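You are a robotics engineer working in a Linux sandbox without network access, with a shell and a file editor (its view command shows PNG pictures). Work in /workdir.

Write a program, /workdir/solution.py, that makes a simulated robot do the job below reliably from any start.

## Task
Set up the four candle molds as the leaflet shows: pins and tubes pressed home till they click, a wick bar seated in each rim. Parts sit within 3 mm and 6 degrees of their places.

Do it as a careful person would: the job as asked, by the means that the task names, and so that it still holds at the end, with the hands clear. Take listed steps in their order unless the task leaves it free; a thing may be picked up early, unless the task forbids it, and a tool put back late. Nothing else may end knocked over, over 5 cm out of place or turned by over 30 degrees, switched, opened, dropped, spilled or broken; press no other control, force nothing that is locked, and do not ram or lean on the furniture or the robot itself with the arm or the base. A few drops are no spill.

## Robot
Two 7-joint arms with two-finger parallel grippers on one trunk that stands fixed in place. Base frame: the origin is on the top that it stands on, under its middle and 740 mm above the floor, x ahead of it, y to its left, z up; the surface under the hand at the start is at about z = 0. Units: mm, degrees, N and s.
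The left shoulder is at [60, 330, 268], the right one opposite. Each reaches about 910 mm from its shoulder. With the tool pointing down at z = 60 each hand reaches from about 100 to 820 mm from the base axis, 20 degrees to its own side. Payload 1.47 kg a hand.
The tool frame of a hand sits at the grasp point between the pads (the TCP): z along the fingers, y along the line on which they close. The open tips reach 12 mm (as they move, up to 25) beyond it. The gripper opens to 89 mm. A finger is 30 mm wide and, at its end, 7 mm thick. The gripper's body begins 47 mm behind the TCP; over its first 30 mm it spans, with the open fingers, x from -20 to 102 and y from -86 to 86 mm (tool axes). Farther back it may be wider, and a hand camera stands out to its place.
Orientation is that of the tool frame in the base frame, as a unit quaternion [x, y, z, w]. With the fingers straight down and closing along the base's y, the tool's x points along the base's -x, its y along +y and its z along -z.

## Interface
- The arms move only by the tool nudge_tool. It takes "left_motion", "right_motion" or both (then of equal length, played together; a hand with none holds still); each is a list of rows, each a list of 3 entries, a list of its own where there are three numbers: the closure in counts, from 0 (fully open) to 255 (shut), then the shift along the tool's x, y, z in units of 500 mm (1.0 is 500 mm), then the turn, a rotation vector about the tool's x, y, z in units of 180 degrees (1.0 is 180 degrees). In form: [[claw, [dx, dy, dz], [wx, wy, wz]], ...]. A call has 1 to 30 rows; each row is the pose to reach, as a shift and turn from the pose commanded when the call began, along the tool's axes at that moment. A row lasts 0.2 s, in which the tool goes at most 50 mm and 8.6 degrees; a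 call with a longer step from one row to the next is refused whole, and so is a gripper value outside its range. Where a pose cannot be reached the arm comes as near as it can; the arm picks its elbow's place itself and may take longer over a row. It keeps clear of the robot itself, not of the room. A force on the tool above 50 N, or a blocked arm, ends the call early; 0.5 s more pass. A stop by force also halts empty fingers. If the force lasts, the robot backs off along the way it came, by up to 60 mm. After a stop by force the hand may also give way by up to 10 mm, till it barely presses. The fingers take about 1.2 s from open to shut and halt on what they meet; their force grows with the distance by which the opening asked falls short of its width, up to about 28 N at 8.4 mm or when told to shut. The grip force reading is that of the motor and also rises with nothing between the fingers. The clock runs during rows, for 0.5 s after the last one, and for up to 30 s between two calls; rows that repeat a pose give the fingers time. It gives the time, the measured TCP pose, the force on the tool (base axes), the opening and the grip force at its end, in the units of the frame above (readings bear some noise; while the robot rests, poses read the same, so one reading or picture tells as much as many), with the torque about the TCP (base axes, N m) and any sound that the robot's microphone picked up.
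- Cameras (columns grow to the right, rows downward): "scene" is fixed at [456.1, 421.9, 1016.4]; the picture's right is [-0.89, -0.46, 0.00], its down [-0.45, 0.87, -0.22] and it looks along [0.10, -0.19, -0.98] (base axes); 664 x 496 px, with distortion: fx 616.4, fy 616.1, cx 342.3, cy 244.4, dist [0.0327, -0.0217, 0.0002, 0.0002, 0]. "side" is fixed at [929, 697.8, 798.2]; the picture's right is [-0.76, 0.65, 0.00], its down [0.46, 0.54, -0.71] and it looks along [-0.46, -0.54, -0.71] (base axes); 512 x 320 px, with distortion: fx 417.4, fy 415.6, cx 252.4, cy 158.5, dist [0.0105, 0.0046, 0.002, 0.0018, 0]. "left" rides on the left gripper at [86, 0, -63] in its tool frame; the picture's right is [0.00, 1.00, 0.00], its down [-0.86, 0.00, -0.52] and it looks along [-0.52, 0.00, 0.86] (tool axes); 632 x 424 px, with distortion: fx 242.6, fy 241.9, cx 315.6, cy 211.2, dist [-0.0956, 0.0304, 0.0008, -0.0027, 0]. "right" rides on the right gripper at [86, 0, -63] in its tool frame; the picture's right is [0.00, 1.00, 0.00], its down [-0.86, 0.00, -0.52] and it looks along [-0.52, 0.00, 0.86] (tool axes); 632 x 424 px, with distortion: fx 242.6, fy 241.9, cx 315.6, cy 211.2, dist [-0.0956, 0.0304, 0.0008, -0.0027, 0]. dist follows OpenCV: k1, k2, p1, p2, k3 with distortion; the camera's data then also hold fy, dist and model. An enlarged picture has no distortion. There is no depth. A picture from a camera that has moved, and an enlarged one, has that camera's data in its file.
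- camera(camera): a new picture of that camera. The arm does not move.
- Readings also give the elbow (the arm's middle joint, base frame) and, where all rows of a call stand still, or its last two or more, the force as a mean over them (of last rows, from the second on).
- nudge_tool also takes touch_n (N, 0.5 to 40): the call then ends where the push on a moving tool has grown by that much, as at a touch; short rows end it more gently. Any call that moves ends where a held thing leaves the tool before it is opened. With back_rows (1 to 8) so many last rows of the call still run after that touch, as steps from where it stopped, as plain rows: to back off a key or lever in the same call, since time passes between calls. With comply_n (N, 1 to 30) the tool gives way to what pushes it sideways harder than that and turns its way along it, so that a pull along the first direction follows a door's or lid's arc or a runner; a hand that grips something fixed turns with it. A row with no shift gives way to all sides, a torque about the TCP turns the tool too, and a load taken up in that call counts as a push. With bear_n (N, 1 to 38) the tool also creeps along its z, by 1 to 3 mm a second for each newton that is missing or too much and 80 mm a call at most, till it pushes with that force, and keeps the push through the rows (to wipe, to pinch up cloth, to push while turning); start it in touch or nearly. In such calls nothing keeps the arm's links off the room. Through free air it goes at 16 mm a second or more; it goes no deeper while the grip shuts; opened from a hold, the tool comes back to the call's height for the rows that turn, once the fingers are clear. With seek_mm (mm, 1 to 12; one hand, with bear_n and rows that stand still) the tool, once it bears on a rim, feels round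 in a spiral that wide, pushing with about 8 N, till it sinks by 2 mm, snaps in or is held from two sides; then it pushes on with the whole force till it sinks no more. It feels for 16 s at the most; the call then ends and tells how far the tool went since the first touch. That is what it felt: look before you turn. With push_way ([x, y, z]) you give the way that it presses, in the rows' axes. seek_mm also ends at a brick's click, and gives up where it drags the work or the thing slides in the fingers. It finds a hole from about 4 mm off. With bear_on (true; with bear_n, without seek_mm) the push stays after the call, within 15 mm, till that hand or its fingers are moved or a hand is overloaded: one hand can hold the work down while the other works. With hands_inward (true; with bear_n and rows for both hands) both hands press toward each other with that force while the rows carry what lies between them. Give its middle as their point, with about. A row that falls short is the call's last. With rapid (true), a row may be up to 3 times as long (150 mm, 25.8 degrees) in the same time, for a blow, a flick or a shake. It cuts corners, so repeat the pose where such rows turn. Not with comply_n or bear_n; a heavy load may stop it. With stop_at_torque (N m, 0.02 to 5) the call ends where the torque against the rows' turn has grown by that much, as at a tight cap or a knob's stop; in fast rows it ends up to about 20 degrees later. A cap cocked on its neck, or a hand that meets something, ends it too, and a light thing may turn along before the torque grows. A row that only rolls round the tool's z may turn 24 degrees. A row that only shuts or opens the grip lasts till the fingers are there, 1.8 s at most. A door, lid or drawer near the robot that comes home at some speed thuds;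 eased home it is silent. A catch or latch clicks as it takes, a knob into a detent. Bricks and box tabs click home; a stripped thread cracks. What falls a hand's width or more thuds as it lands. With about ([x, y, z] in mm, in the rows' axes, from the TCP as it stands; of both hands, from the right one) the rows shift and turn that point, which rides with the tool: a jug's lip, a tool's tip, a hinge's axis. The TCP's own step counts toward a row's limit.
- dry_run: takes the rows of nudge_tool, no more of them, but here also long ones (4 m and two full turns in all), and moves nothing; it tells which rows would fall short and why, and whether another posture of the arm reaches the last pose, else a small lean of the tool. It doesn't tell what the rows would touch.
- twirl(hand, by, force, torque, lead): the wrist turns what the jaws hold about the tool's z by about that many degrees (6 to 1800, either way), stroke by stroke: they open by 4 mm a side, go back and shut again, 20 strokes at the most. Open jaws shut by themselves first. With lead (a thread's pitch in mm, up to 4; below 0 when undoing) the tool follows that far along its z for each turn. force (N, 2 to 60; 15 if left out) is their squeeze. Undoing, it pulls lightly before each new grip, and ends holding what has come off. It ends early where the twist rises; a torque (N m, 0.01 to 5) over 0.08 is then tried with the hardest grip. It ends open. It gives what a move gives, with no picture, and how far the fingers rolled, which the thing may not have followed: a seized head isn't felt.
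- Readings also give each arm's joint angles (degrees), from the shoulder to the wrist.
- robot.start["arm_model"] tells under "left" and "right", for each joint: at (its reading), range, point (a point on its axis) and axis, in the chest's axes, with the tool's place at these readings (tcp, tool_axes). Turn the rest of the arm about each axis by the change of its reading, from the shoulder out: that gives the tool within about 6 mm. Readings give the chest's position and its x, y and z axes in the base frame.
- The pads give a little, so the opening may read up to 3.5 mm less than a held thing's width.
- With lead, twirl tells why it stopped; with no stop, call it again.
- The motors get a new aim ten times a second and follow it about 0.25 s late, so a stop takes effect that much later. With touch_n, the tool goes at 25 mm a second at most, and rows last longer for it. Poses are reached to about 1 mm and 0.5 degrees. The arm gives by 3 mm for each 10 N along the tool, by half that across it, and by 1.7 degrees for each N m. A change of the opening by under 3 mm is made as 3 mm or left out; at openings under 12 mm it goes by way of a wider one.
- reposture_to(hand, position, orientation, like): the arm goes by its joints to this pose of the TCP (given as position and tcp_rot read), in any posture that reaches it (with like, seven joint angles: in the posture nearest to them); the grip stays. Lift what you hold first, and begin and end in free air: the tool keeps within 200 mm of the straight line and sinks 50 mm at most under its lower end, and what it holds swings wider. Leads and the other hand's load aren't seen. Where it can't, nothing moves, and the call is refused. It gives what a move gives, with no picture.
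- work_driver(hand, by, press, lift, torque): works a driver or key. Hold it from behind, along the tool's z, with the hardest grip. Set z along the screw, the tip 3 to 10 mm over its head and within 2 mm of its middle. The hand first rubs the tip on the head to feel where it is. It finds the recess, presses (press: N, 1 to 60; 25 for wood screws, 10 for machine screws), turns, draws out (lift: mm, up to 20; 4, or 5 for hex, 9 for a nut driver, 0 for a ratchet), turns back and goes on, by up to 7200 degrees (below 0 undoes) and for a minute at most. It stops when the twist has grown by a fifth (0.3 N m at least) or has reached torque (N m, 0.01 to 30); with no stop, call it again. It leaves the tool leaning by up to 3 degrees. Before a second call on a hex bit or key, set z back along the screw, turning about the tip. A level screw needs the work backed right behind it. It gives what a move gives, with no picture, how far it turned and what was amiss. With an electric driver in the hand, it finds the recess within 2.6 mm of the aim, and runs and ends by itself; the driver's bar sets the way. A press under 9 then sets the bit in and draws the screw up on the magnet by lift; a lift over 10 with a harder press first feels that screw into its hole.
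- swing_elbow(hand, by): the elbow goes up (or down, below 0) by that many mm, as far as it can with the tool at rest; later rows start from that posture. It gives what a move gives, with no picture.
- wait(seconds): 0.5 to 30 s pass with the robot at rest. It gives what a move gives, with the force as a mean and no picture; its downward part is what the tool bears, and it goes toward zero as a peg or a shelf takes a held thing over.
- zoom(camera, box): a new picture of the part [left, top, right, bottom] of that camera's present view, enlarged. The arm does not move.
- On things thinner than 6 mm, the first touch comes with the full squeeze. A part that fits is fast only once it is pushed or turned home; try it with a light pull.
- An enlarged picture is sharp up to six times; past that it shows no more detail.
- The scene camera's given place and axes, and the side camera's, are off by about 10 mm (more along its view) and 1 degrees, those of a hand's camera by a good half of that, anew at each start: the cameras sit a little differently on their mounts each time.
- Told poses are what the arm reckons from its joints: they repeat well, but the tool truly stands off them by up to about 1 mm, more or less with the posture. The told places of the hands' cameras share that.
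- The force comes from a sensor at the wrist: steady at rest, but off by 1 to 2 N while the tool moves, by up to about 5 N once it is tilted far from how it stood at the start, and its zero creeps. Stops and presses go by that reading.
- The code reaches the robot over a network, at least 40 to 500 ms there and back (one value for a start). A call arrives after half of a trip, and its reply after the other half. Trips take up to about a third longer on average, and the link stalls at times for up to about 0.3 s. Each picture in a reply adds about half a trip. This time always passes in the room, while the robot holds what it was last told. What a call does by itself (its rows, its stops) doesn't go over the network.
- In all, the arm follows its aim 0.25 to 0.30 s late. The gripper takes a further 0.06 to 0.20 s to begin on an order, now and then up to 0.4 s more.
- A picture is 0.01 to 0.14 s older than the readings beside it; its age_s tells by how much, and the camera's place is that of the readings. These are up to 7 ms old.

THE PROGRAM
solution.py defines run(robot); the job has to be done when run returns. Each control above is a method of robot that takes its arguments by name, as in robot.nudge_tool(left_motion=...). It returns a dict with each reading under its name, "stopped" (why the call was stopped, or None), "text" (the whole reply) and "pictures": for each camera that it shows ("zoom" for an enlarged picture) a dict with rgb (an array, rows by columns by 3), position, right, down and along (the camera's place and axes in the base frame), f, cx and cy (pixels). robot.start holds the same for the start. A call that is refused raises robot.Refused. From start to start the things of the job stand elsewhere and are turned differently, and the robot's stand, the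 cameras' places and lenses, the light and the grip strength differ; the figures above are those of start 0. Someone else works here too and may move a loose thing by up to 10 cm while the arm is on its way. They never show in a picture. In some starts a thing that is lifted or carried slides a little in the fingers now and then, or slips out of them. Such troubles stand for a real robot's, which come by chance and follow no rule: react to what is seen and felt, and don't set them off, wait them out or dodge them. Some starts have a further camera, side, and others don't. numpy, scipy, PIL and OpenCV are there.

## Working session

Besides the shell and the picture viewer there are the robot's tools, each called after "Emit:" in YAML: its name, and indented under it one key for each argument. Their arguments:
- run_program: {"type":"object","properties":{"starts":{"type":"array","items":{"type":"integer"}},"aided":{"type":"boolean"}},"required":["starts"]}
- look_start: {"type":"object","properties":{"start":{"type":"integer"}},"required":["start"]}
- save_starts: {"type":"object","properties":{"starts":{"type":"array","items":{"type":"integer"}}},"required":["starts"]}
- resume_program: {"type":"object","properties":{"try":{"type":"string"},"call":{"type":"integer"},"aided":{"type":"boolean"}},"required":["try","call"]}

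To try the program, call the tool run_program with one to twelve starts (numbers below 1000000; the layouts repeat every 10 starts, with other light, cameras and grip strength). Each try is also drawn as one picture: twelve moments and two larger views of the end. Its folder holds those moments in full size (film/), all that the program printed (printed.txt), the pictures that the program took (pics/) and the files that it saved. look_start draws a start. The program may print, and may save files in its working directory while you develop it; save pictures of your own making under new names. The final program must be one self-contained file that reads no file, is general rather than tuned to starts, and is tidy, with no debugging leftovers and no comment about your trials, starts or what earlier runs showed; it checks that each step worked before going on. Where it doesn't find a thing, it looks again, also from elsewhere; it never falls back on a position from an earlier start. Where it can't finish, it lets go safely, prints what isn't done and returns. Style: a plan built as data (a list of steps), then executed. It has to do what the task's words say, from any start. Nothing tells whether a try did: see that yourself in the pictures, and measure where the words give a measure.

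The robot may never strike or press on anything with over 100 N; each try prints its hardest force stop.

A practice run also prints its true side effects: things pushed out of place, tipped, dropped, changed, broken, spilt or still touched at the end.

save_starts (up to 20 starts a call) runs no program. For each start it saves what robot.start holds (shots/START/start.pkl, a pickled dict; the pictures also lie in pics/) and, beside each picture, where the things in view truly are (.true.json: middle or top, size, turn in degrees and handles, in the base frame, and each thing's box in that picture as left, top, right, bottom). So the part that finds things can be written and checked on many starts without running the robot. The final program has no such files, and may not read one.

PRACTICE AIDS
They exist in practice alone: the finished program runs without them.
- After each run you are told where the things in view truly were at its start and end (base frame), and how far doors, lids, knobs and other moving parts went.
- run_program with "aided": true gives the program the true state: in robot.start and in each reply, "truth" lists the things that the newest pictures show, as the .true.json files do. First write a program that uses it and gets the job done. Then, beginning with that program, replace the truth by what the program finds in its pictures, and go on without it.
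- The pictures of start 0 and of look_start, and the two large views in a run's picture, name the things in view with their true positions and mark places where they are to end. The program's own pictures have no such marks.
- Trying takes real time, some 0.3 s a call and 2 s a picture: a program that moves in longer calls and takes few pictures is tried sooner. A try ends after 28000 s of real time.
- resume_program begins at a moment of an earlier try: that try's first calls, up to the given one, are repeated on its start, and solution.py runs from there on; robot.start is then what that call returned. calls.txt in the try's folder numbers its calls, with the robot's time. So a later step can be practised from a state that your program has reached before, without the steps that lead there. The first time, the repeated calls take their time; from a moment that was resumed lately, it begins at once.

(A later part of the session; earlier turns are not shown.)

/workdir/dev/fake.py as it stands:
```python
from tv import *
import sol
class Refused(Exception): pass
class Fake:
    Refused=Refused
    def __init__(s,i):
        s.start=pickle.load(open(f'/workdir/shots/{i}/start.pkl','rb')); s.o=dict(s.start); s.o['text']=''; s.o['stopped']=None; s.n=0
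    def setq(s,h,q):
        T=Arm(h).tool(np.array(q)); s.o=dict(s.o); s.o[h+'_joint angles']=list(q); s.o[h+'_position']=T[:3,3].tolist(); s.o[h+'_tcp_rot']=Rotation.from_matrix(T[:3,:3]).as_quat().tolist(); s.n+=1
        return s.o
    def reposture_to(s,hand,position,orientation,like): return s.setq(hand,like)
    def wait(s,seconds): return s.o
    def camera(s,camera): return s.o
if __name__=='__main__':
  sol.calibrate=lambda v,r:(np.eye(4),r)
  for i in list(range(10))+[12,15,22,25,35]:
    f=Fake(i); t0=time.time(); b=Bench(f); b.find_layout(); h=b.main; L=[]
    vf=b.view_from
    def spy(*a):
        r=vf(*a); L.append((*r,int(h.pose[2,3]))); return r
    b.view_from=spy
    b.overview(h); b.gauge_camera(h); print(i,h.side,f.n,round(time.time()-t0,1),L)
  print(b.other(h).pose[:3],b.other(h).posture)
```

View /workdir/dev/x.png

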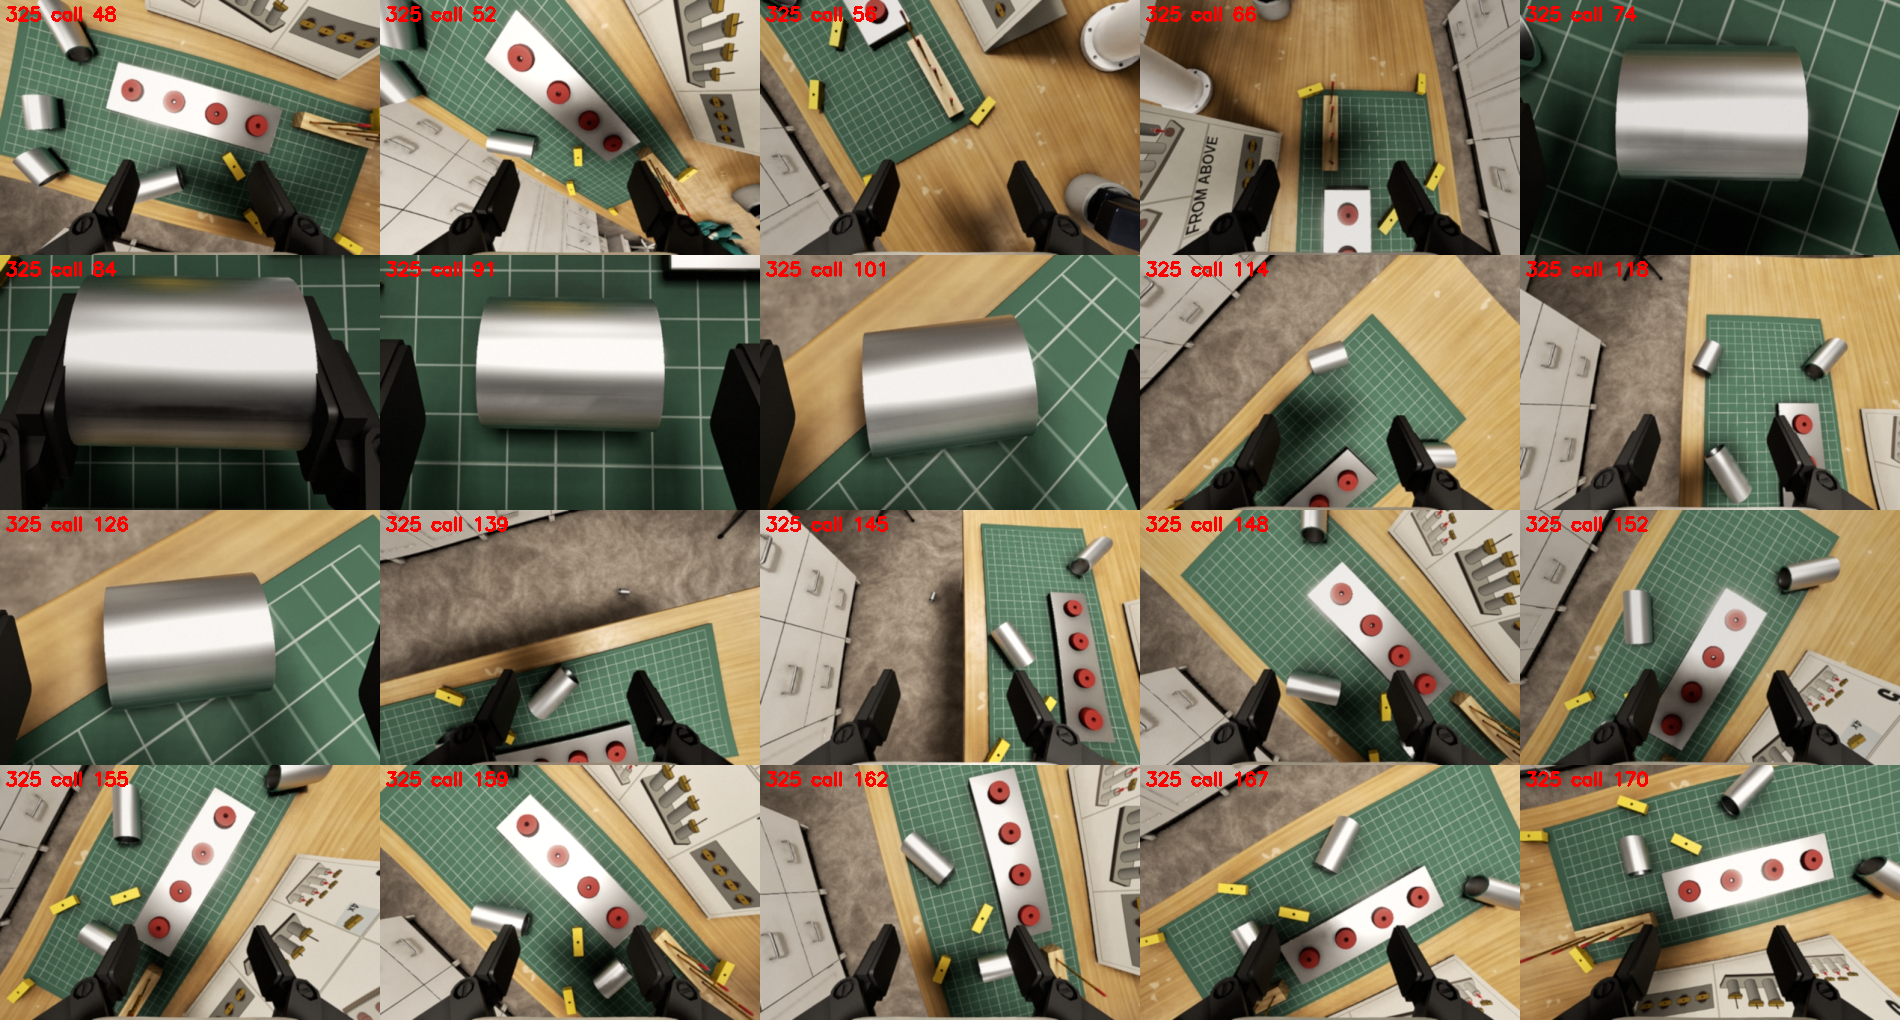

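```bash
cd /workdir/dev && cat build.sh exp.sh lg.sh debug.py; cat off.py; ls
```

```text
cd /workdir; cat dev/src/*.py > dev/sol.py; cat dev/sol.py dev/debug.py > solution.py
cd /workdir; (cat dev/src/[1-8]*.py; cat dev/$1; cat dev/debug.py) > solution.py
grep -v '^  \.' /workdir/runs/$1/log.txt | grep -v -E "${2:-^(claim|grasp|put|board)}" | sed -e 's/  */ /g' | cut -c1-${3:-150}


# ---------------------------------------------------------------- debugging (not in the final program)
import pickle, time as _time, traceback
np.set_printoptions(precision=1, suppress=True, linewidth=200)
_LOG = open('log.txt', 'w'); _SHOTS = []; _STATE = {'n': 0, 'truth': {}, 't0': _time.time()}
def log(*a):
    print(*a, file=_LOG); _LOG.flush()
_call = Link.call
def _logged(self, control, **k):
    _STATE['n'] += 1; n = _STATE['n']
    try:
        o = _call(self, control, **k)
    except self.robot.Refused as e:
        log(n, control, 'REFUSED', str(e)[:200], np.array(k.get('like', []))); raise
    h = k.get('hand') or ('left' if 'left_motion' in k else 'right' if 'right_motion' in k else None)
    if h:
        ex = [l[:70] for l in o['text'].split('\n') if not l.startswith(('left_', 'right_', 'chest', 't:', 'truth', 'stops so')) and 'joints allow' not in l]
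        dq = ('dq %.0f' % np.abs(np.subtract(o[h + '_joint angles'], k['like'])).max(), np.round(k['like']).astype(int)) if 'like' in k else ()
        log('  .', n, control[:5], h[0], k.get('touch_n', ''), o[h + '_position'], 'F', o[h + '_wrist_force'], 'w', o[h + '_gripper_width'], *dq, *ex)
    if o.get('pictures'):
        _SHOTS.append(dict(n=n, picture=list(o['pictures'].values())[0], camera=k.get('camera'), truth=o.get('truth'), state={a: b for a, b in self.readings.items() if a not in ('pictures', 'text', 'arm_model')}))
        log('  .', n, control, k, 'shot', len(_SHOTS) - 1)
        if o.get('truth'): _STATE['truth'] = o['truth']
    return o
Link.call = _logged
_look = Hand.look
def _look2(self, *a, **k):
    v = _look(self, *a, **k); _SHOTS[-1].update(fix=self.fix, mount=self.mount, opening=self.opening, load=self.load and (self.load.shape.name, self.grip)); v.shot = len(_SHOTS) - 1
    return v
Hand.look = _look2
def true_of(thing):
    T = [t for t in _STATE['truth'] if thing.shape.name.split()[0] in t['name'] and thing.shape.name.split()[-1] in t['name']]
    if not T: return ''
    t = min(T, key=lambda t: norm(t['centre'] - thing.middle)); return f"T{t['centre']} y{t['yaw']} t{t['tilt']}"
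def show(thing):
    a = thing.pose[:3, 0 if thing.shape not in (PIN, TALL, SHORT) else 2]
    return f"{thing.shape.name} {thing.middle} y{heading(a):.1f} t{lean(thing.pose[:3, 2]):.1f} {true_of(thing)}"
_run = run
def run(robot):
    try:
        _run(robot)
    except Exception:
        log(traceback.format_exc()); raise
    finally:
        log('real', round(_time.time() - _STATE['t0']), 'cpu', round(_time.process_time()), 'calls', _STATE['n'], 'shots', len(_SHOTS))
        for s in _SHOTS: s['picture'] = dict(s['picture'], rgb=cv2.imencode('.png', s['picture']['rgb'])[1])
        pickle.dump(_SHOTS, open('shots.pkl', 'wb'))
from fake import *
sol.log=lambda *a:None
def bench(i,built=0):
    f=Fake(i); j=Job(f); T=truthof(i); one=lambda n:[t for t in T if t['name']==n][0]
    at=lambda t,z=0:shift(*t['centre'][:2],z)@turn('z',t['yaw'])
    r,b,l=one('mold rack'),one('work board'),one('candle mold leaflet')
    R=at(r); 
    if (inverse(R)@at(b))[1,3]<0: R=R@turn('z',180)
    L=at(l)
    if (inverse(L)@R)[1,3]<0: L=L@turn('z',180)
    j.rack,j.board,j.leaflet=Thing(RACK,R),Thing(BOARD,R@shift(y=50)),Thing(LEAFLET,L)
    j.main=min(j.hands,key=lambda h:norm(h.arm.shoulder-R[:3,3])); j.unseen=[]; j.charted=True; j.parts=[]
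    for t in T:
        n=t['name']; P=at(t,t['centre'][2])
        if 'pin' in n: j.parts.append(Thing(PIN,P))
        if 'tube' in n: j.parts.append(Thing(TALL if 'tall' in n else SHORT,P@turn('x',90)))
        if 'bar' in n: j.parts.append(Thing(BAR,P@turn('x',t['tilt'])))
    for n,P in pickle.load(open('/workdir/dev/fitted.pkl','rb'))[i%10]:
        p=min(j.parts,key=lambda p:norm(p.middle-P[:3,3]))
        if p.shape.name==n and norm(p.middle-P[:3,3])<12 and (p.shape is BAR and lean(p.pose[:3,2])>1 or p.shape is not BAR and p.middle[2]<30.5): p.pose=P
    for h in j.hands:
        h.calibrated=True; f.setq(h.side,np.array([65*h.arm.outward,-35,0,125,0,90,0])*h.arm.signs)
    j.link.readings=f.o
    for shape,slots in [(PIN,(0,1,2,3)),(TALL,(1,2)),(SHORT,(0,3))][:built]:
        for p,s in zip(j.loose(shape),slots): p.pose=j.seat(shape,s); p.slot=s
    return j
a.png
arm_ovl.py
ba0.py
base.py
build.sh
debug.py
e1.py
e2.py
e3.py
e4.py
e5.py
e6.py
e7.py
ed.py
ends036.png
ev036.png
ev036b.png
ev2.png
ev210.png
ev219.png
exp.sh
exp3.py
exp4.py
fake.py
feat0.pkl
feat1.pkl
final.py
final_036.py
final_045.py
fitted.pkl
geo.py
kin.py
kin0.py
lf.py
lg.sh
mont.py
o1.txt
o2.txt
off.py
ov.py
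ov0.png
ov12.png
ov18.png
ov6.png
ovl.py
reach.py
sheet.py
sol.py
src
src_v1
src_v2
src_v3
src_v4
src_v5
src_v6
src_v7
st.py
t1.py
t10.out
t10.py
t11.py
t12.py
t13.py
t14.py
t15.py
t16.py
t17.py
t18.py
t19.py
t2.py
t20.py
t21.py
t22.py
t23.py
t24.py
t25.py
t26.py
t27.py
t28.py
t29.py
t3.py
t30.py
t31.py
t32.py
t33.py
t34.py
t35.py
t36.py
t37.py
t38.py
t39.py
t4.py
t40.py
t41.py
t42.py
t43.py
t44.py
t45.py
t46.py
t47.py
t48.py
t49.py
t5.py
t50.py
t51.py
t52.py
t53.py
t54.py
t6.py
t7.py
t8.py
t9.py
tips.pkl
tv.py
vis0.py
x.png
y.png
```

```bash
cd /workdir && cat dev/src/25_finding.py | sed -n 1,262p
```

```text
# ---------------------------------------------------------------- finding things

def face_fit(views, colour, face, poses, spread):
    """The pose, starting from the given ones, at which a flat face has a colour and its surround lacks it."""
    thin = face.half.argmin()
    grid = np.insert(np.array(list(itertools.product(np.linspace(-1, 1, 9), repeat=2))), thin, 0, axis=1)
    border = grid[np.abs(grid).max(1) == 1]
    inside = place(face.pose, np.vstack([grid * (face.half - 12), border * (face.half - 12)]))
    outside = place(face.pose, np.vstack([border * (face.half + 12), border * (face.half + 40)]))
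    points = np.vstack([inside, outside])
    weights = np.r_[np.full(len(inside), 1 / len(inside)), np.full(len(outside), -0.6 / len(outside))]
    for narrowing in (1, 0.5, 0.25, 0.1):
        poses = np.concatenate([displaced(pose, RANDOM.normal(size=(40, 6)) * spread * narrowing) for pose in poses])
        placed, merit = place(poses, points), 0
        for view in views:
            pixels = view.project(placed)
            seen = view.sample(view.open, pixels)
            merit = merit + ((view.sample(view.colour(colour), pixels) - 0.5) * seen) @ weights
        poses = poses[np.argsort(-merit)[:8]]
    return poses[0], merit.max()


def find_layout(views):
    """The rough poses of the board, the rack and the leaflet, or None where the views do not show them."""
    guesses = Patch(views, shift(500), (600, 800)).oblongs("green", MAT_TOP, 12, 760, 300, 1)
    if not guesses:
        return None
    board, merit = face_fit(views, "green", BOARD.solids[0], [raised(guesses[0], -MAT_TOP)] * 8, [40, 40, 0, 0, 0, 8])
    plate = box((0, 0, PLATE_TOP), (320, 90, 0))
    rack, _ = face_fit(views, "grey", plate, [board @ shift(y=side) for side in (50, -50) * 4], [20, 20, 0, 0, 0, 4])
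    if (inverse(board) @ rack)[1, 3] > 0:
        board, rack = board @ turn("z", 180), rack @ turn("z", 180)
    guesses = [board @ shift(along, -310) for along in range(-250, 251, 25)]
    leaflet, _ = face_fit(views, "grey", LEAFLET.solids[0], guesses, [30, 30, 0, 0, 0, 13])
    return (board, rack, leaflet) if merit > 0.5 else None


def calibrate(views, shape, rack):
    """The correction of a hand camera's told pose, and the rack's pose, that reconcile all its views."""
    fitted = [(view, *fit(shape, rack, [view], [9, 9, 4, 0.7, 0.7, 2])) for view in views]
    fitted = [(view, pose) for view, pose, score in fitted if score > 0.3]
    if len(fitted) < 4:
        raise Setback("the rack is not seen clearly enough to gauge the camera")
    prior = np.array([6, 6, 6, 1, 1, 1, 30, 30, 0.05, 0.02, 0.02, 5])
    change = np.zeros(12)

    def apply(values):
        for view in views:
            view.fix = displaced(np.eye(4), values[:6])
        return displaced(rack, values[6:])

    def errors(values):
        pose = apply(values)
        return np.concatenate([misfit(pose) for misfit in misfits] + [values / prior * 2])

    for reach in (2, 3, 2, 1.5):
        misfits = [outline.match(pose, reach) for view, pose in fitted for outline in outlines(shape, pose, [view])]
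        change = least_squares(errors, change, loss="soft_l1", f_scale=0.4, x_scale=prior).x
        fitted = [(view, apply(change)) for view, _ in fitted]
    for view in views:
        del view.open
    return views[0].fix, apply(change)


def level_axes(thing):
    """Axes along a lying thing, across it and up; the base's own for a rod that stands."""
    along = thing.pose[:3, 0 if thing.shape is BAR else 2]
    if abs(along[2]) > 0.8:
        return np.eye(3)
    across = np.cross([0, 0, 1], along) / np.hypot(*along[:2])
    return np.c_[along, across, np.cross(along, across)]


def standing(thing):
    return thing.shape is not BAR and abs(thing.pose[2, 2]) > 0.8


def refit(thing, views, along, across, sink, tilt, others=(), tries=4):
    """Fits a resting thing that may be off by so many mm along, across and in height, and so many degrees in tilt."""
    spin = 8.0 if thing.shape is not PIN else 3.0
    turns = (tilt, tilt, 0) if standing(thing) else (2 * tilt if thing.shape is BAR else 0, min(tilt, spin), spin)
    return fit(thing.shape, thing.pose, views, [along, across, sink, *turns], others, level_axes(thing), tries)


def likeness(thing, views, others):
    """How well the views show a thing: mostly by its edges, and by its colour where that is its own."""
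    drawn = outlines(thing.shape, thing.pose, views, others)
    edges = float(agreement(drawn, thing.pose))
    if drawn and thing.shape is PIN:
        head = place(thing.pose, np.outer([50, 52, 54, 56], (0, 0, 1)))
        red = max(each.view.sample(each.view.colour("red"), each.view.project(head)).mean() for each in drawn)
        return edges + min(red, 0.5) / 2 - 0.17
    if standing(thing) or not drawn:
        return edges
    colour = "yellow" if thing.shape is BAR else "grey"
    return 0.7 * edges + 0.3 * np.mean([outline.contrast(thing.pose, colour) for outline in drawn])


def tip_slip(view, pin):
    """How far a held pin's tip lies off its expected place, along the tool's x and y: where its stripe ends."""
    axes, along = view.tool[:3, :3], np.arange(-15.5, 16)
    line = place(pin, np.outer(along - PIN.length / 2 - 2.5, (0, 0, 1)))
    slips = np.array(list(itertools.product(np.arange(-26, 20, 0.5), np.arange(-4, 4, 0.25))))
    middle, left, right = (np.log(25 + view.sample(view.rgb, view.project(
        ((slips + (0, aside)) @ axes[:, :2].T)[:, None] + line))) for aside in (0, 3, -3))
    contrast = np.maximum(np.minimum(left, right) - middle, middle - np.maximum(left, right)).max(-1)
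    merit = np.clip(contrast / 0.25, 0, 1) @ np.where(along > 0, 1, -1.5) / 16
    log('tip merit', merit.max().round(2))
    if merit.max() < 0.4:
        raise Setback("the tip of the pin is not in sight")
    merit -= np.abs(slips[:, 0]) / 200
    return slips[(merit > merit.max() - 0.08) & (np.abs(slips[:, 0] - slips[merit.argmax(), 0]) < 3)].mean(0)


def peaks(image, size, least, count):
    """The flat indices of the highest local maxima."""
    found = np.flatnonzero((image == ndimage.maximum_filter(image, size)) & (image > least))
    return found[np.argsort(-image.ravel()[found])][:count]


class Patch:
    """A level rectangle to search in some views. others are the known solids, table the top that is seen under it."""

    def __init__(self, views, pose, half, others=(), table=None):
        self.views, self.pose, self.half, self.table = views, pose, half, table
        self.others = [solid.grown(4) if solid.half[0] < 3 else solid for solid in others]

    def grid(self, height, cell):
        x, y = np.meshgrid(*(np.arange(-size, size + 1, cell) for size in self.half))
        return place(raised(self.pose, height), np.dstack([x, y, 0 * x]))

    def painted(self, colour, points):
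        """For each point, how much of a colour the views show there, and whether any of them shows it.

        Steep views count most: shiny things mirror their surroundings in slanting ones.
        """
        total, count = np.zeros((2, *points.shape[:-1]), "f4")
        for view in self.views:
            shown = view.shows(points, self.others)
            if self.table:
                shown &= self.table.distance(view.eye + (points - view.eye) / (1 - points[..., 2:] / view.eye[2])) < 1
            sight = view.eye - points[shown]
            weight = (sight[:, 2] / norm(sight, axis=1)) ** 4
            total[shown] += weight * view.sample(view.colour(colour), view.project(points[shown]))
            count[shown] += weight
        return np.stack([total / (count + 1e-6), np.sign(count)], -1)

    def oblongs(self, colour, height, cell, length, width, count):
        """The poses, x along the length, of the best oblongs of a colour."""
        points = self.grid(height, cell)
        painted = self.painted(colour, points)
        reach = round((np.hypot(length, width) / 2 + 3 + width / 5) / cell)
        x, y = np.meshgrid(*[np.arange(-reach, reach + 1) * cell] * 2)
        angles, responses = np.arange(0, 180, 12), []
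        for angle in np.radians(angles):
            beyond = np.maximum(np.abs(x * np.cos(angle) + y * np.sin(angle)) - length / 2,
                                np.abs(y * np.cos(angle) - x * np.sin(angle)) - width / 2)
            inside, rim = (cv2.filter2D(painted, -1, zone / zone.sum(), borderType=cv2.BORDER_CONSTANT)
                           for zone in (beyond < 0, (beyond > 2) & (beyond < 3 + width / 5)))
            responses.append(inside[..., 0] / (0.4 + 0.6 * inside[..., 1]) - 0.8 * rim[..., 0] / (rim[..., 1] + 0.01))
        best, which = np.max(responses, 0), np.argmax(responses, 0).ravel()
        return [frame(points.reshape(-1, 3)[i], self.pose[:3, :3]) @ turn("z", angles[which[i]])
                for i in peaks(best, round(width * 0.8 / cell), 0.2, count)]

    def rims(self, shape, count):
        """The poses of standing tubes whose rims the views seem to show."""
        middles = self.grid(MAT_TOP + shape.length, 2.5)
        angle = np.radians(np.arange(0, 360, 20))
        ring, way = np.c_[np.cos(angle), np.sin(angle), 0 * angle], np.c_[-np.sin(angle), np.cos(angle), 0 * angle]
        total, seen = np.zeros((2, *middles.shape[:-1]))
        for view in self.views:
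            shown = view.shows(middles, self.others)
            points = middles[shown][:, None] + ring * 21.5
            pixels = view.project(points)
            blur = max(1.5, round(view.scale(self.pose[:3, 3])))
            total[shown] += view.edginess(pixels, view.project(points + way) - pixels, blur).mean(1)
            seen += shown
        free = gap(self.grid(30, 2.5)[..., None, :], 17, self.others) > 0
        return [shift(*middles.reshape(-1, 3)[i] - (0, 0, shape.length / 2))
                for i in peaks(free * total / np.maximum(seen, 1), 15, 0.2, count)]

    def afloat(self, shape, poses):
        """How far lying things are from resting on the table or on low solids with both of their halves."""
        balls = load_balls(shape, np.eye(4), 21)
        centres, radius = place(poses, balls[:, :3]), {PIN: 2, BAR: 7}.get(shape, TUBE_RADIUS)
        supports = [solid for solid in self.others if solid.top < 160]
        gaps = np.minimum(gap(centres[..., None, :], radius, supports), centres[..., 2] - radius)
        return np.maximum(np.maximum(gaps[..., :11].min(-1), gaps[..., 10:].min(-1)), -gaps.min(-1))

    def rods(self, count):
        """The poses of fallen pins: from small red spots, the ways in which the views show a resting brass rod."""
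        ways = (turn("z", np.arange(0, 360, 1.5))[:, None] @ turn("y", np.arange(55, 126, 2.5))).reshape(-1, 4, 4)
        found = []
        for height in range(2, 60, 8):
            points = self.grid(height, 2)
            red = self.painted("red", points)[..., 0]
            spots = ndimage.gaussian_filter(red, 1) - 3 * ndimage.gaussian_filter(red, 5)
            for head in points.reshape(-1, 3)[peaks(spots, 9, 0.05, 6)]:
                poses = frame(head) @ ways @ shift(z=4.5 - PIN.length / 2)
                shaft, merit = place(poses, np.outer(np.linspace(-55, 45, 21), (0, 0, 1))), 0
                for view in self.views:
                    pixels = view.project(shaft)
                    edges = view.edginess(pixels, pixels[:, -1:] - pixels[:, :1], 1.5)
                    merit = merit + (edges * view.sample(view.colour("wood"), pixels)).mean(1)
                best = np.argsort(-merit)[:200]
                merit = merit[best] - np.maximum(self.afloat(PIN, poses[best]) - 4, 0) / 20
                found.append((merit.max(), poses[best[merit.argmax()]]))
        return [pose for _, pose in sorted(found, key=lambda entry: -entry[0])[:count]]

    def guesses(self, shape, count, heights):
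        if shape is PIN:
            return self.rods(count)
        if shape is BAR:
            spots = [spot for height in heights for spot in self.oblongs("yellow", height + 8, 2, 56, BAR_WIDTH, count)]
            return [spot @ shift(z=-2) @ turn("x", roll) for spot in spots for roll in (0, 90, -90, 180)]
        spots = [spot for height in heights for spot in self.oblongs("grey", height + 24, 3, shape.length, 46, count)]
        return [spot @ shift(z=-2) @ turn("y", 90) for spot in spots] + self.rims(shape, min(count, 4))

    def fitted(self, thing):
        """Fits a guess to the nearest views and returns its likeness."""
        near = sorted(self.views, key=lambda view: -view.scale(thing.middle))
        near = [outline.view for outline in outlines(thing.shape, thing.pose, near, self.others)][:4]
        if standing(thing):
            plays = [(2.5, 2.5, 0.5, 1.5) if thing.shape is PIN else (4, 4, 1.5, 0.5)]
        else:
            plays = [(10, 5, 3, 6) if thing.shape in TUBES else (3, 3, 3, 6), (2, 2, 1.5, 3)]
        for play in plays:
            thing.pose, score = refit(thing, near, *play, self.others, 3)
            if score < 0.2:
                return 0.0
        afloat = 0 if standing(thing) else self.afloat(thing.shape, thing.pose)
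        return likeness(thing, near, self.others) - max(afloat - (3 if thing.shape is PIN else 6), 0) / 30

    def witnesses(self, thing, known):
        """How many views show a thing, but for those in which it is in line with one of the known solids."""
        eyes = [outline.view.eye for outline in outlines(thing.shape, thing.pose, self.views, self.others)]
        return sum(not any(solid.hides(2 * thing.middle - eye, eye) for solid in known) for eye in eyes)

    def detect(self, shapes, count, hints=(), heights=(MAT_TOP,)):
        """Things of those shapes that rest at about those heights or as hinted, with their likeness, best first."""
        things = [*hints, *(Thing(shape, pose) for shape in shapes for pose in self.guesses(shape, count, heights))]
        kept, taken = [], [solid for solid in self.others if solid.half[0] > 7]
        for thing, score in sorted([(thing, self.fitted(thing)) for thing in things], key=lambda item: -item[1]):
            core, room = thing.middle, 12 * (thing.shape in TUBES)
            if room and not standing(thing):
                core, room = core + np.outer((-20, 0, 20), thing.pose[:3, 2]), 18
            if score > 0.25 and all(solid.distance(core).min() > room for solid in taken):
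                kept.append((thing, score))
                taken += [solid.grown(5 * (thing.shape not in TUBES)) for solid in thing.solids]
        return kept


def table_top(views, board):
    """The table as far as it reaches in front of the board: to where its wood gives way to the floor."""
    patch = Patch(views, board @ shift(y=260), (380, 100))
    painted = patch.painted("wood", patch.grid(0, 4)).sum(1)
    wood = painted[:, 0] / (painted[:, 1] + 1)
    drop = wood[:-4] - wood[4:]
    edge = 166 + 4 * (drop.argmax() if drop.max() > 0.2 else len(drop))
    return box((0, edge - 1000, 0), (4000, 2000, 20)).at(board)
```

```bash
cd /workdir && for d in runs/02[6-9]* runs/03[0-5]*; do [ -f $d/log.txt ] && awk -v d=$d '/^grasp/{g=$0} /SETBACK.*slipped/{print d, substr(g,1,170)}' $d/log.txt; done | sed -e 's/  */ /g' -e 's/runs\///'; echo; echo by-ends holds; for d in runs/02[6-9]* runs/03[0-5]*; do [ -f $d/log.txt ] && grep -H '^grasp short.*(56, 64)' $d/log.txt | awk '!s[substr($0,1,60)]++'; done | sed -e 's/  */ /g' -e 's/runs\///' -e 's/\/log.txt:grasp short tube//' | cut -c1-120
```

```text
027_start42 grasp wick pin [ 284.6 -186.8 65.1] y48.4 t1.6 T[285.0, -188.0, 66.0] y135.0 t1 cost 0 tilt 2 open 24 (2.5, 6) True [ 17. -38. 16. 159. 10. 60. -111.]
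028_start53 grasp wick pin [ 392. -152.9 65.4] y46.7 t1.4 T[391.0, -153.0, 66.0] y135.0 t1 cost 0 tilt 1 open 24 (2.5, 6) True [ 14. -13. 14. 140. 3. 54. -109.]
028_start53 grasp wick pin [ 549.6 -166.2 13. ] y-24.8 t92.8 T[551.0, -165.0, 10.0] y-114.0 t90 cost 0.1 tilt 3 open 18 (2.5, 6) True [ 20. 24. -5. 108. 5. 50. 37.]
028_start53 grasp short tube [ 838.3 -261. 31.7] y62.8 t85.6 T[837.0, -259.0, 30.0] y149.0 t104 cost 0.0 tilt 56 open 70 (43, 49) False [ -10. 65. 6. 55. 60. 57. -105.]
029_start52 grasp tall tube [ 498.7 -213.5 55.1] y14.0 t0.4 T[498.0, -213.0, 53.0] y50.0 t180 cost 0 tilt 0 open 68 (43, 49) True [ -4. 2. 19. 126. -1. 53. -20.]
029_start52 grasp short tube [ 608.1 -509.9 33.1] y-20.4 t89.8 T[607.0, -509.0, 32.0] y70.0 t90 cost 1.5 tilt 28 open 70 (43, 49) False [-20. 60. 4. 45. -2. 103. 3.]
029_start52 grasp short tube [ 562.9 -509.2 38. ] y-67.0 t179.7 T[563.0, -509.0, 38.0] y-132.0 t180 cost 0.0 tilt 38 open 70 (43, 49) False [-32. 41. -1. 82. 27. 85. 39.]
029_start52 grasp short tube [ 557.4 -509.5 40.2] y-137.7 t0.1 T[558.0, -509.0, 38.0] y-133.0 t180 cost 0 tilt 0 open 68 (43, 49) True [-17. 17. -3. 111. 1. 52. 84.]
029_start53 grasp wick pin [335.9 -96.5 65.5] y52.2 t1.4 T[335.0, -97.0, 66.0] y135.0 t1 cost 0 tilt 1 open 24 (2.5, 6) True [ 16. -17. 24. 143. 8. 55. -101.]
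029_start58 grasp tall tube [ 936.6 -337.2 33.6] y-38.9 t91.1 T[938.0, -335.0, 32.0] y-129.0 t90 cost 2.0 tilt 51 open 70 (43, 49) False [ 21. 76. -36. 43. -13. 35. 69.]
029_start58 grasp short tube [ 741. -233.5 32.6] y6.1 t90.4 T[742.0, -231.0, 32.0] y96.0 t90 cost 4.0 tilt 28 open 86 (56, 64) False [ 22. 61. -10. 50. -19. 77. 106.]
031_start58 grasp wick pin [ 426.5 -118.5 65.3] y53.6 t1.5 T[427.0, -118.0, 66.0] y135.0 t1 cost 0 tilt 2 open 24 (2.5, 6) True [ 55. -4. -24. 131. -3. 54. -103.]
031_start59 grasp tall tube [435.3 -1.1 56. ] y-122.4 t0.4 T[436.0, -2.0, 53.0] y74.0 t180 cost 0 tilt 0 open 68 (43, 49) True [ 14. 10. 29. 117. -6. 54. -135.]
031_start60 grasp short tube [707.4 258.8 31.5] y-76.8 t89.6 T[708.0, 258.0, 31.0] y-167.0 t90 cost 0.0 tilt 52 open 70 (43, 49) False [ -45. 57. 50. 90. 18. 46. -102.]
031_start62 grasp short tube [ 595.3 -508.8 40.1] y-154.7 t0.0 T[596.0, -509.0, 38.0] y22.0 t180 cost 0 tilt 0 open 68 (43, 49) True [ -6. 24. -14. 102. 7. 55. 82.]
031_start62 grasp short tube [ 584.6 -531.4 40.1] y141.7 t0.1 T[585.0, -531.0, 38.0] y-38.0 t0 cost 0 tilt 0 open 68 (43, 49) True [ -8. 23. -15. 103. 7. 55. 79.]
034_start75 grasp tall tube [ 651.3 -224.6 54. ] y-101.3 t0.3 T[651.0, -223.0, 53.0] y31.0 t180 cost 0.0 tilt 0 open 68 (43, 49) True [ 12. 28. -2. 89. 1. 62. 114.]
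034_start75 grasp tall tube [ 654. -225.1 55. ] y102.8 t0.3 T[653.0, -225.0, 53.0] y-2.0 t0 cost 0.0 tilt 0 open 68 (43, 49) True [ 4. 29. 8. 88. -5. 63. -87.]
034_start75 grasp tall tube [639.6 -97.4 32.2] y-171.3 t89.4 T[639.0, -95.0, 31.0] y-81.0 t91 cost 1.4 tilt 43 open 78 (43, 49) False [ 47. 38. -9. 103. 106. -24. -70.]
034_start75 grasp wick bar [452.8 97. 7.6] y120.4 t7.1 T[451.0, 98.0, 9.0] y121.0 t7 cost 0.0 tilt 7 open 34 (16, 20) True [ 36. 33. 16. 96. -19. 56. -59.]
035_start71 grasp wick pin [ 390.9 -152.5 65.3] y40.5 t1.5 T[391.0, -153.0, 66.0] y135.0 t1 cost 0.0 tilt 1 open 24 (2.5, 6) True [ 16. -13. 12. 140. 3. 54. -109.]
035_start71 grasp tall tube [ 645.4 -499.5 32.4] y-83.9 t90.6 T[646.0, -498.0, 31.0] y6.0 t91 cost 1.0 tilt 37 open 70 (43, 49) False [-14. 58. -27. 58. 50. 96. 42.]
035_start71 grasp short tube [ 595.8 -167.9 40.4] y-15.2 t0.5 T[595.0, -168.0, 38.0] y70.0 t180 cost 0.0 tilt 0 open 68 (43, 49) True [ 11. 23. 7. 102. -3. 55. 24.]
035_start72 grasp wick pin [ 228.4 -131.5 65.4] y54.2 t1.4 T[229.0, -132.0, 66.0] y135.0 t1 cost 0.0 tilt 1 open 24 (2.5, 6) True [ -5. -58. 49. 157. 41. 76. -122.]
035_start72 grasp wick bar [314.2 95.7 8.3] y66.2 t8.5 T[314.0, 96.0, 9.0] y66.0 t8 cost 0.0 tilt 9 open 34 (16, 20) True [ 48. 18. 15. 119. -18. 47. 9.]
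035_start83 grasp short tube [ 572.6 -147.2 39.9] y-73.0 t0.1 T[573.0, -146.0, 38.0] y-51.0 t0 cost 0.0 tilt 0 open 68 (43, 49) True [ 16. 20. 4. 107. -2. 53. 96.]
035_start86 grasp tall tube [651.6 308.2 31.7] y133.3 t91.2 T[652.0, 308.0, 32.0] y-136.0 t90 cost 0.0 tilt 53 open 70 (43, 49) False [ 17. 27. -29. 119. 97. 52. -131.]
035_start89 grasp wick bar [585.7 -16.7 14.7] y112.0 t0.6 T[586.0, -16.0, 15.0] y-68.0 t0 cost 0.0 tilt 1 open 34 (16, 20) True [ 21. 36. 13. 91. -9. 54. -76.]

by-ends holds
027_start42 [ 587.9 -513.9 32.7] y-139.7 t90.1 T[589.0, -514.0, 32.0] y-50.0 t90 cost 4.0 tilt 28 open 86 (56, 64) False
027_start42 [ 588.1 -513.7 32.7] y-139.7 t89.9 T[589.0, -514.0, 32.0] y-50.0 t90 cost 4.0 tilt 28 open 86 (56, 64) False
027_start42 [ 588. -513.8 32.7] y-139.7 t89.9 T[589.0, -514.0, 32.0] y-50.0 t90 cost 4.0 tilt 28 open 86 (56, 64) False 
027_start42 [ 589.3 -512.8 32.5] y-139.7 t91.6 T[589.0, -514.0, 32.0] y-50.0 t90 cost 4.0 tilt 28 open 86 (56, 64) False
027_start42 [ 570.6 -492.3 33. ] y-139.7 t90.0 T[570.0, -493.0, 32.0] y-50.0 t90 cost 4.2 tilt 24 open 86 (56, 64) False
027_start42 [ 569.9 -492. 32.8] y-140.3 t89.1 T[570.0, -493.0, 32.0] y-50.0 t90 cost 4.0 tilt 28 open 86 (56, 64) False 
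027_start42 [ 570.3 -490.8 32.4] y-139.4 t91.2 T[570.0, -493.0, 32.0] y-50.0 t90 cost 4.0 tilt 28 open 86 (56, 64) False
027_start45 [ 856. -452. 31.8] y65.7 t90.1 T[857.0, -451.0, 31.0] y155.0 t90 cost 4.0 tilt 32 open 86 (56, 64) False [ -
027_start45 [ 856.1 -452.6 31.9] y64.6 t89.7 T[857.0, -451.0, 31.0] y155.0 t90 cost 4.0 tilt 32 open 86 (56, 64) False [
027_start45 [ 914.5 -366.4 31. ] y99.5 t91.0 T[915.0, -365.0, 31.0] y-169.0 t90 cost 4.8 tilt 60 open 86 (56, 64) False 
027_start45 [ 913.7 -366.3 32.1] y101.7 t89.8 T[915.0, -365.0, 31.0] y-169.0 t90 cost 5.5 tilt 60 open 86 (56, 64) False
027_start47 [ 928.1 -370.2 30. ] y51.4 t90.3 T[931.0, -372.0, 31.0] y-38.0 t89 cost 5.7 tilt 56 open 86 (56, 64) False [
027_start47 [ 927.7 -371. 31.1] y51.4 t90.7 T[931.0, -372.0, 31.0] y-38.0 t89 cost 5.7 tilt 56 open 86 (56, 64) False [ 
027_start48 [ 741.4 -231. 30.8] y5.7 t89.0 T[742.0, -231.0, 32.0] y96.0 t90 cost 4.2 tilt 20 open 86 (56, 64) False [ 16
027_start48 [ 740.2 -231.3 32.2] y6.1 t90.2 T[742.0, -231.0, 32.0] y96.0 t90 cost 4.0 tilt 28 open 86 (56, 64) False [ 1
028_start45 [ 853.4 -449.5 34.3] y65.3 t89.7 T[857.0, -451.0, 31.0] y155.0 t90 cost 4.0 tilt 32 open 86 (56, 64) False [
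028_start45 [ 857.1 -451.8 31.9] y64.7 t90.3 T[857.0, -451.0, 31.0] y155.0 t90 cost 4.0 tilt 32 open 86 (56, 64) False [
028_start45 [ 914.6 -365.4 31.2] y99.7 t91.1 T[915.0, -365.0, 31.0] y-169.0 t90 cost 5.5 tilt 60 open 86 (56, 64) False 
028_start45 [ 914.8 -365.1 32.5] y101.7 t89.6 T[915.0, -365.0, 31.0] y-169.0 t90 cost 5.6 tilt 64 open 86 (56, 64) False
029_start57 [ 930.9 -372.6 30.2] y51.7 t89.6 T[931.0, -372.0, 31.0] y-38.0 t89 cost 5.8 tilt 60 open 86 (56, 64) False [
029_start57 [ 930.5 -373.1 31.4] y51.6 t91.6 T[931.0, -372.0, 31.0] y-38.0 t89 cost 5.8 tilt 60 open 86 (56, 64) False [
029_start58 [ 741.6 -232.7 31.9] y5.9 t88.9 T[742.0, -231.0, 32.0] y96.0 t90 cost 4.0 tilt 28 open 86 (56, 64) False [ 2
029_start58 [ 741. -233.5 32.6] y6.1 t90.4 T[742.0, -231.0, 32.0] y96.0 t90 cost 4.0 tilt 28 open 86 (56, 64) False [ 22
031_start55 [ 857.3 -451.1 29.8] y64.7 t89.5 T[857.0, -451.0, 31.0] y155.0 t90 cost 4.0 tilt 32 open 86 (56, 64) False [
031_start55 [ 914.9 -365.4 30.4] y-81.6 t88.0 T[915.0, -365.0, 31.0] y-169.0 t90 cost 5.5 tilt 60 open 86 (56, 64) False
031_start55 [ 915.2 -365.4 30.6] y-79.0 t89.0 T[915.0, -365.0, 31.0] y-169.0 t90 cost 5.5 tilt 60 open 86 (56, 64) False
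031_start58 [ 741.4 -233.1 31.8] y5.6 t89.1 T[742.0, -231.0, 31.0] y96.0 t90 cost 4.0 tilt 28 open 86 (56, 64) False [ 2
031_start58 [ 741.6 -233.4 31.9] y5.8 t89.6 T[742.0, -231.0, 31.0] y96.0 t90 cost 4.0 tilt 28 open 86 (56, 64) False [ 2
031_start65 [ 856.2 -451.8 30.4] y-116.0 t89.5 T[857.0, -451.0, 31.0] y155.0 t90 cost 4.0 tilt 32 open 86 (56, 64) False
031_start65 [ 856.7 -452. 31.4] y-115.1 t88.0 T[857.0, -451.0, 31.0] y155.0 t90 cost 4.0 tilt 32 open 86 (56, 64) False 
031_start65 [ 914.5 -365.6 30.7] y-81.3 t87.9 T[915.0, -365.0, 31.0] y-169.0 t90 cost 5.5 tilt 56 open 86 (56, 64) False
031_start65 [ 914.9 -365.2 31.2] y-79.0 t89.2 T[915.0, -365.0, 31.0] y-169.0 t90 cost 4.8 tilt 60 open 86 (56, 64) False
031_start67 [ 930.4 -371.3 30.8] y51.5 t89.6 T[931.0, -372.0, 31.0] y-38.0 t89 cost 5.8 tilt 60 open 86 (56, 64) False [
031_start67 [ 930.6 -371.7 31.7] y51.7 t91.6 T[931.0, -372.0, 31.0] y-38.0 t89 cost 5.8 tilt 60 open 86 (56, 64) False [
031_start68 [ 742.8 -231.6 30.8] y5.2 t88.3 T[742.0, -231.0, 32.0] y96.0 t90 cost 4.2 tilt 20 open 86 (56, 64) False [ 1
031_start68 [ 741.6 -231.6 32.6] y6.0 t89.1 T[742.0, -231.0, 32.0] y96.0 t90 cost 4.0 tilt 28 open 86 (56, 64) False [ 2
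034_start75 [ 853.1 -452.1 35.2] y64.9 t89.4 T[857.0, -451.0, 31.0] y155.0 t90 cost 4.0 tilt 32 open 86 (56, 64) False [
034_start75 [ 857.5 -453.5 31.2] y64.6 t89.5 T[857.0, -451.0, 31.0] y155.0 t90 cost 4.0 tilt 32 open 86 (56, 64) False [
034_start75 [ 915.4 -367.5 31.3] y-80.7 t88.6 T[915.0, -365.0, 31.0] y-169.0 t90 cost 8.1 tilt 64 open 86 (56, 64) False
034_start75 [ 914.5 -369.1 32.8] y-79.4 t90.0 T[915.0, -365.0, 31.0] y-169.0 t90 cost 9.0 tilt 60 open 86 (56, 64) False
034_start77 [ 930.1 -371.7 31.9] y52.1 t89.7 T[931.0, -372.0, 31.0] y-38.0 t89 cost 6.0 tilt 64 open 86 (56, 64) False [
034_start77 [ 930.2 -370.9 32.2] y51.2 t90.8 T[931.0, -372.0, 31.0] y-38.0 t89 cost 6.8 tilt 56 open 86 (56, 64) False [
034_start85 [ 857.3 -451.8 30.6] y65.4 t89.1 T[857.0, -451.0, 31.0] y155.0 t90 cost 4.0 tilt 32 open 86 (56, 64) False [
034_start85 [ 857. -452. 32.1] y64.7 t90.0 T[857.0, -451.0, 31.0] y155.0 t90 cost 4.0 tilt 32 open 86 (56, 64) False [-1
034_start85 [ 914.6 -365.8 31.4] y-78.9 t89.5 T[915.0, -365.0, 31.0] y-169.0 t90 cost 8.6 tilt 44 open 86 (56, 64) False
034_start85 [ 915.1 -365.8 31.5] y-78.7 t88.2 T[915.0, -365.0, 31.0] y-169.0 t90 cost 8.9 tilt 56 open 86 (56, 64) False
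034_start85 [ 914.6 -364.9 32.4] y-78.9 t90.1 T[915.0, -365.0, 31.0] y-169.0 t90 cost 9.0 tilt 60 open 86 (56, 64) False
035_start78 [ 742.8 -232. 31. ] y5.6 t88.0 T[742.0, -231.0, 32.0] y96.0 t90 cost 4.2 tilt 20 open 86 (56, 64) False [ 21
035_start78 [ 741.6 -232.2 32.6] y6.1 t90.2 T[742.0, -231.0, 32.0] y96.0 t90 cost 4.0 tilt 28 open 86 (56, 64) False [ 2
```

```bash
cd /workdir && for d in runs/028_start53 runs/029_start58 runs/035_start86 runs/034_start75 runs/031_start60 runs/035_start71; do echo == $d; grep -B5 'SETBACK.*slipped' $d/log.txt | sed -e 's/  */ /g' | cut -c1-130 | grep -E 'nudge|repos|--' | tail -14; done; sed -n '/grasp short tube \[ *914.5/,/down at/p' runs/034_start75/log.txt | sed -e 's/  */ /g' | cut -c1-170 | head -24
```

```text
== runs/028_start53
 . 64 nudge r [392.7, -152.1, 114.8] F [-0.4, -0.3, 0.1] w 3.5
 . 65 nudge r [392.7, -151.9, 170.3] F [0.1, 0.5, -0.1] w 3.5
 . 66 repos r [533.1, -217.8, 186.4] F [0.3, 0.4, 0.4] w 0.0 dq 2 [ 6 7 6 116 1 58 -123] stopped (right hand): the held thing left
--
 . 92 nudge r [579.2, -179.6, 89.7] F [0.2, 0.1, -0.2] w 3.5
 . 93 repos r [573.5, -272.9, 117.3] F [0.4, 0.4, -1.5] w 3.5 dq 0 [ 31 28 -16 101 -23 68 74]
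 . 94 repos r [604.8, -342.5, 146.4] F [1.9, 0.1, -1.9] w 3.5 dq 0 [ 43 38 -26 100 -49 75 110]
 . 95 repos r [640.6, -343.1, 148.1] F [2.8, -0.3, -1.4] w 0.0 dq 2 [ 48 52 -31 96 -65 79 139] stopped (right hand): the held thin
--
 . 753 nudge r [833.4, -270.5, 93.8] F [1.7, -0.6, 1.7] w 69.4
 . 754 nudge r 4 [833.3, -270.3, 46.8] F [2.0, -0.7, 1.9] w 69.4
 . 755 nudge r 3 [833.1, -270.8, 39.0] F [1.8, -0.7, 2.0] w 69.4
 . 756 nudge r [833.0, -270.9, 39.1] F [1.8, -0.8, 2.1] w 46.8
 . 757 nudge r [832.9, -270.8, 94.5] F [1.8, -0.6, 1.6] w 31.2 stopped in row 6 (right hand): the held thing left the tool; the co
== runs/029_start58
 . 274 nudge r [897.0, -305.4, 42.7] F [0.2, 0.3, -0.5] w 46.8
 . 275 nudge r [896.4, -305.6, 98.3] F [-0.3, 0.1, -1.1] w 46.8
 . 276 repos r [799.8, -194.8, 125.1] F [-0.3, 0.1, -1.6] w 46.8 dq 2 [ 29 60 -25 52 -3 59 59]
 . 277 repos r [676.7, -72.9, 163.0] F [-0.3, 2.6, 0.3] w 14.9 dq 7 [ 36 45 -15 60 7 83 49] stopped (right hand): the held thing l
--
 . 355 nudge r 3 [740.4, -229.2, 41.2] F [0.0, -0.1, -0.2] w 86.5
 . 356 nudge r [740.4, -229.2, 41.3] F [0.1, -0.3, -0.1] w 59.5
 . 357 nudge r [740.6, -229.7, 96.3] F [0.0, 0.1, -1.0] w 59.5
 . 358 repos r [557.4, -55.6, 86.2] F [-1.5, 1.2, 0.1] w 30.1 dq 5 [ 40 36 1 91 -25 72 136] stopped (right hand): the held thing l
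== runs/035_start86
 . 159 nudge l 3 [644.1, 315.6, 39.1] F [0.7, 1.4, 0.6] w 69.6
 . 160 nudge l [644.2, 315.7, 39.3] F [0.4, 1.5, 0.8] w 46.9
 . 161 nudge l [644.2, 316.5, 94.3] F [0.8, 1.7, -0.1] w 46.9
 . 162 repos l [619.8, 248.7, 112.9] F [0.9, 0.5, 0.3] w 17.2 dq 2 [ 0 25 -7 112 66 58 -93] stopped (left hand): the held thing le
== runs/034_start75
 . 338 nudge r [653.9, -224.4, 111.6] F [-0.2, -0.1, 0.3] w 45.5
 . 339 nudge r [653.7, -225.1, 166.9] F [-0.1, -0.1, -0.9] w 45.5
 . 340 repos r [593.3, -279.2, 259.8] F [-0.1, 0.0, 0.1] w 10.8 dq 1 [ 1 12 5 98 -2 71 -97] stopped (right hand): the held thing l
--
 . 386 repos r [697.8, -13.8, 122.9] F [0.2, -0.3, -0.9] w 46.9 dq 2 [ 45 41 -13 95 85 -4 -68]
 . 387 repos r [714.1, 44.5, 128.9] F [-0.3, -0.3, -0.9] w 46.9 dq 2 [ 44 44 -17 86 66 16 -67]
 . 388 repos r [680.8, -3.9, 88.8] F [-0.1, 0.1, -0.5] w 46.9 dq 0 [ 42 52 -25 70 26 56 -65]
 . 389 repos r [655.0, -216.1, 161.7] F [0.0, -0.1, -0.8] w 46.9 dq 2 [ 40 59 -32 53 -13 96 -62]
 . 390 repos r [654.6, -215.7, 107.1] F [0.0, -0.2, 0.2] w 41.1 dq 3 [ 40 62 -31 56 -12 90 -59] heard: thud
--
 . 963 nudge r 3 [451.5, 99.6, 31.2] F [0.2, 0.2, 0.0] w 34.3
 . 964 nudge r [451.5, 99.4, 31.3] F [0.2, 0.0, 0.3] w 18.0
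 . 965 nudge r [450.5, 99.7, 86.9] F [0.3, 0.2, -0.5] w 18.0
 . 966 repos r [514.7, -36.7, 136.3] F [1.8, -1.8, 1.2] w 0.0 dq 7 [ 23 18 9 108 -9 57 -91] stopped (right hand): the held thing l
== runs/031_start60
 . 450 nudge l [704.8, 268.4, 94.8] F [-0.6, 0.5, 0.6] w 69.5
 . 451 nudge l 4 [705.3, 268.7, 47.7] F [-0.5, 0.5, 0.4] w 69.5
 . 452 nudge l 3 [704.5, 268.8, 39.4] F [-0.7, 0.4, 0.6] w 69.5
 . 453 nudge l [704.8, 268.9, 39.5] F [-0.4, 0.4, 0.4] w 46.7
 . 454 nudge l [704.4, 268.6, 91.5] F [-0.8, 0.3, 0.3] w 26.2 stopped in row 5 (left hand): the held thing left the tool; the comm
== runs/035_start71
 . 66 nudge r 4 [391.5, -151.7, 122.5] F [0.1, 0.0, -0.5] w 24.1
 . 67 nudge r 3 [391.9, -151.6, 115.3] F [0.0, 0.2, -0.3] w 24.1
 . 68 nudge r [391.8, -151.7, 115.3] F [-0.2, -0.2, -0.4] w 3.7
 . 69 nudge r [391.3, -151.7, 169.5] F [0.3, 0.1, -0.9] w 0.0 stopped in row 6 (right hand): the held thing left the tool; the com
--
 . 193 nudge r [647.0, -507.6, 97.7] F [0.1, 0.3, -0.6] w 69.6
 . 194 nudge r 4 [646.0, -507.0, 50.9] F [0.1, 0.2, -0.3] w 69.6
 . 195 nudge r 3 [646.1, -507.5, 43.0] F [0.0, 0.0, -0.3] w 69.6
 . 196 nudge r [646.1, -507.4, 43.0] F [0.2, 0.1, -0.3] w 46.6
 . 197 nudge r [645.3, -507.4, 97.4] F [0.0, -0.1, -0.8] w 24.1 stopped in row 6 (right hand): the held thing left the tool; the c
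--
 . 669 nudge r 3 [652.5, -364.0, 102.8] F [-0.2, 0.3, 1.4] w 45.5 stopped in row 11 (right hand): the force on the tool changed by
 . 670 nudge r [651.9, -364.1, 252.3] F [-0.5, 0.5, 0.3] w 45.5
 . 671 repos r [651.4, -364.1, 260.4] F [-0.4, 0.5, 1.0] w 18.5 dq 0 [-5 28 2 73 0 84 -3] heard: thud stopped (right hand): the he
grasp short tube [ 914.5 -369.1 32.8] y-79.4 t90.0 T[915.0, -365.0, 31.0] y-169.0 t90 cost 9.0 tilt 60 open 86 (56, 64) False [ 36. 91. -81. 69. 141. 40. -66.]
 . 86 nudge r [886.5, -371.1, 104.7] F [0.3, -0.4, 0.4] w 86.0
 . 87 nudge r 4 [885.3, -371.1, 57.2] F [0.3, -0.5, 0.2] w 86.0
 . 88 nudge r 3 [886.1, -370.3, 49.5] F [0.2, -0.7, 0.3] w 86.0
 . 89 nudge r [886.1, -370.7, 49.8] F [0.2, -0.6, 0.4] w 60.5
 . 90 nudge r [885.8, -370.4, 103.9] F [0.4, -0.5, -0.4] w 60.5
put [441.1 -34.9 7.8] cost 2.9 [ 63. 49. 10. 103. 108. -74. -28.]
 . 91 repos r [825.2, -383.1, 96.0] F [0.4, -0.6, -0.2] w 60.5 dq 1 [ 40 74 -57 76 133 7 -62]
 . 92 repos r [726.8, -287.0, 104.7] F [0.3, -0.5, -0.5] w 60.5 dq 2 [ 44 57 -32 83 124 -26 -58]
 . 93 repos r [609.1, -143.8, 157.9] F [0.4, -0.1, -0.4] w 60.5 dq 2 [ 51 44 -12 88 120 -53 -57]
 . 94 repos r [416.0, -21.6, 92.7] F [0.4, -0.7, -0.6] w 60.1 dq 1 [ 63 49 10 103 108 -74 -28]
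 . 96 zoom {'camera': 'right', 'box': [215, 182, 412, 314]} shot 14
in hand [-0.1 -0.1 1.6 0.5 0.7 -0.6] 0.71
 . 97 nudge r [415.7, -20.7, 84.0] F [0.2, -0.5, -0.4] w 60.1
 . 98 nudge r 4 [415.0, -19.9, 53.2] F [0.3, -0.6, -0.4] w 60.1
 . 99 nudge r 3 [415.1, -20.0, 51.2] F [0.3, -0.6, 0.5] w 60.1 stopped in row 3 (right hand): the force on the tool changed by as muc
down at 2.1
```

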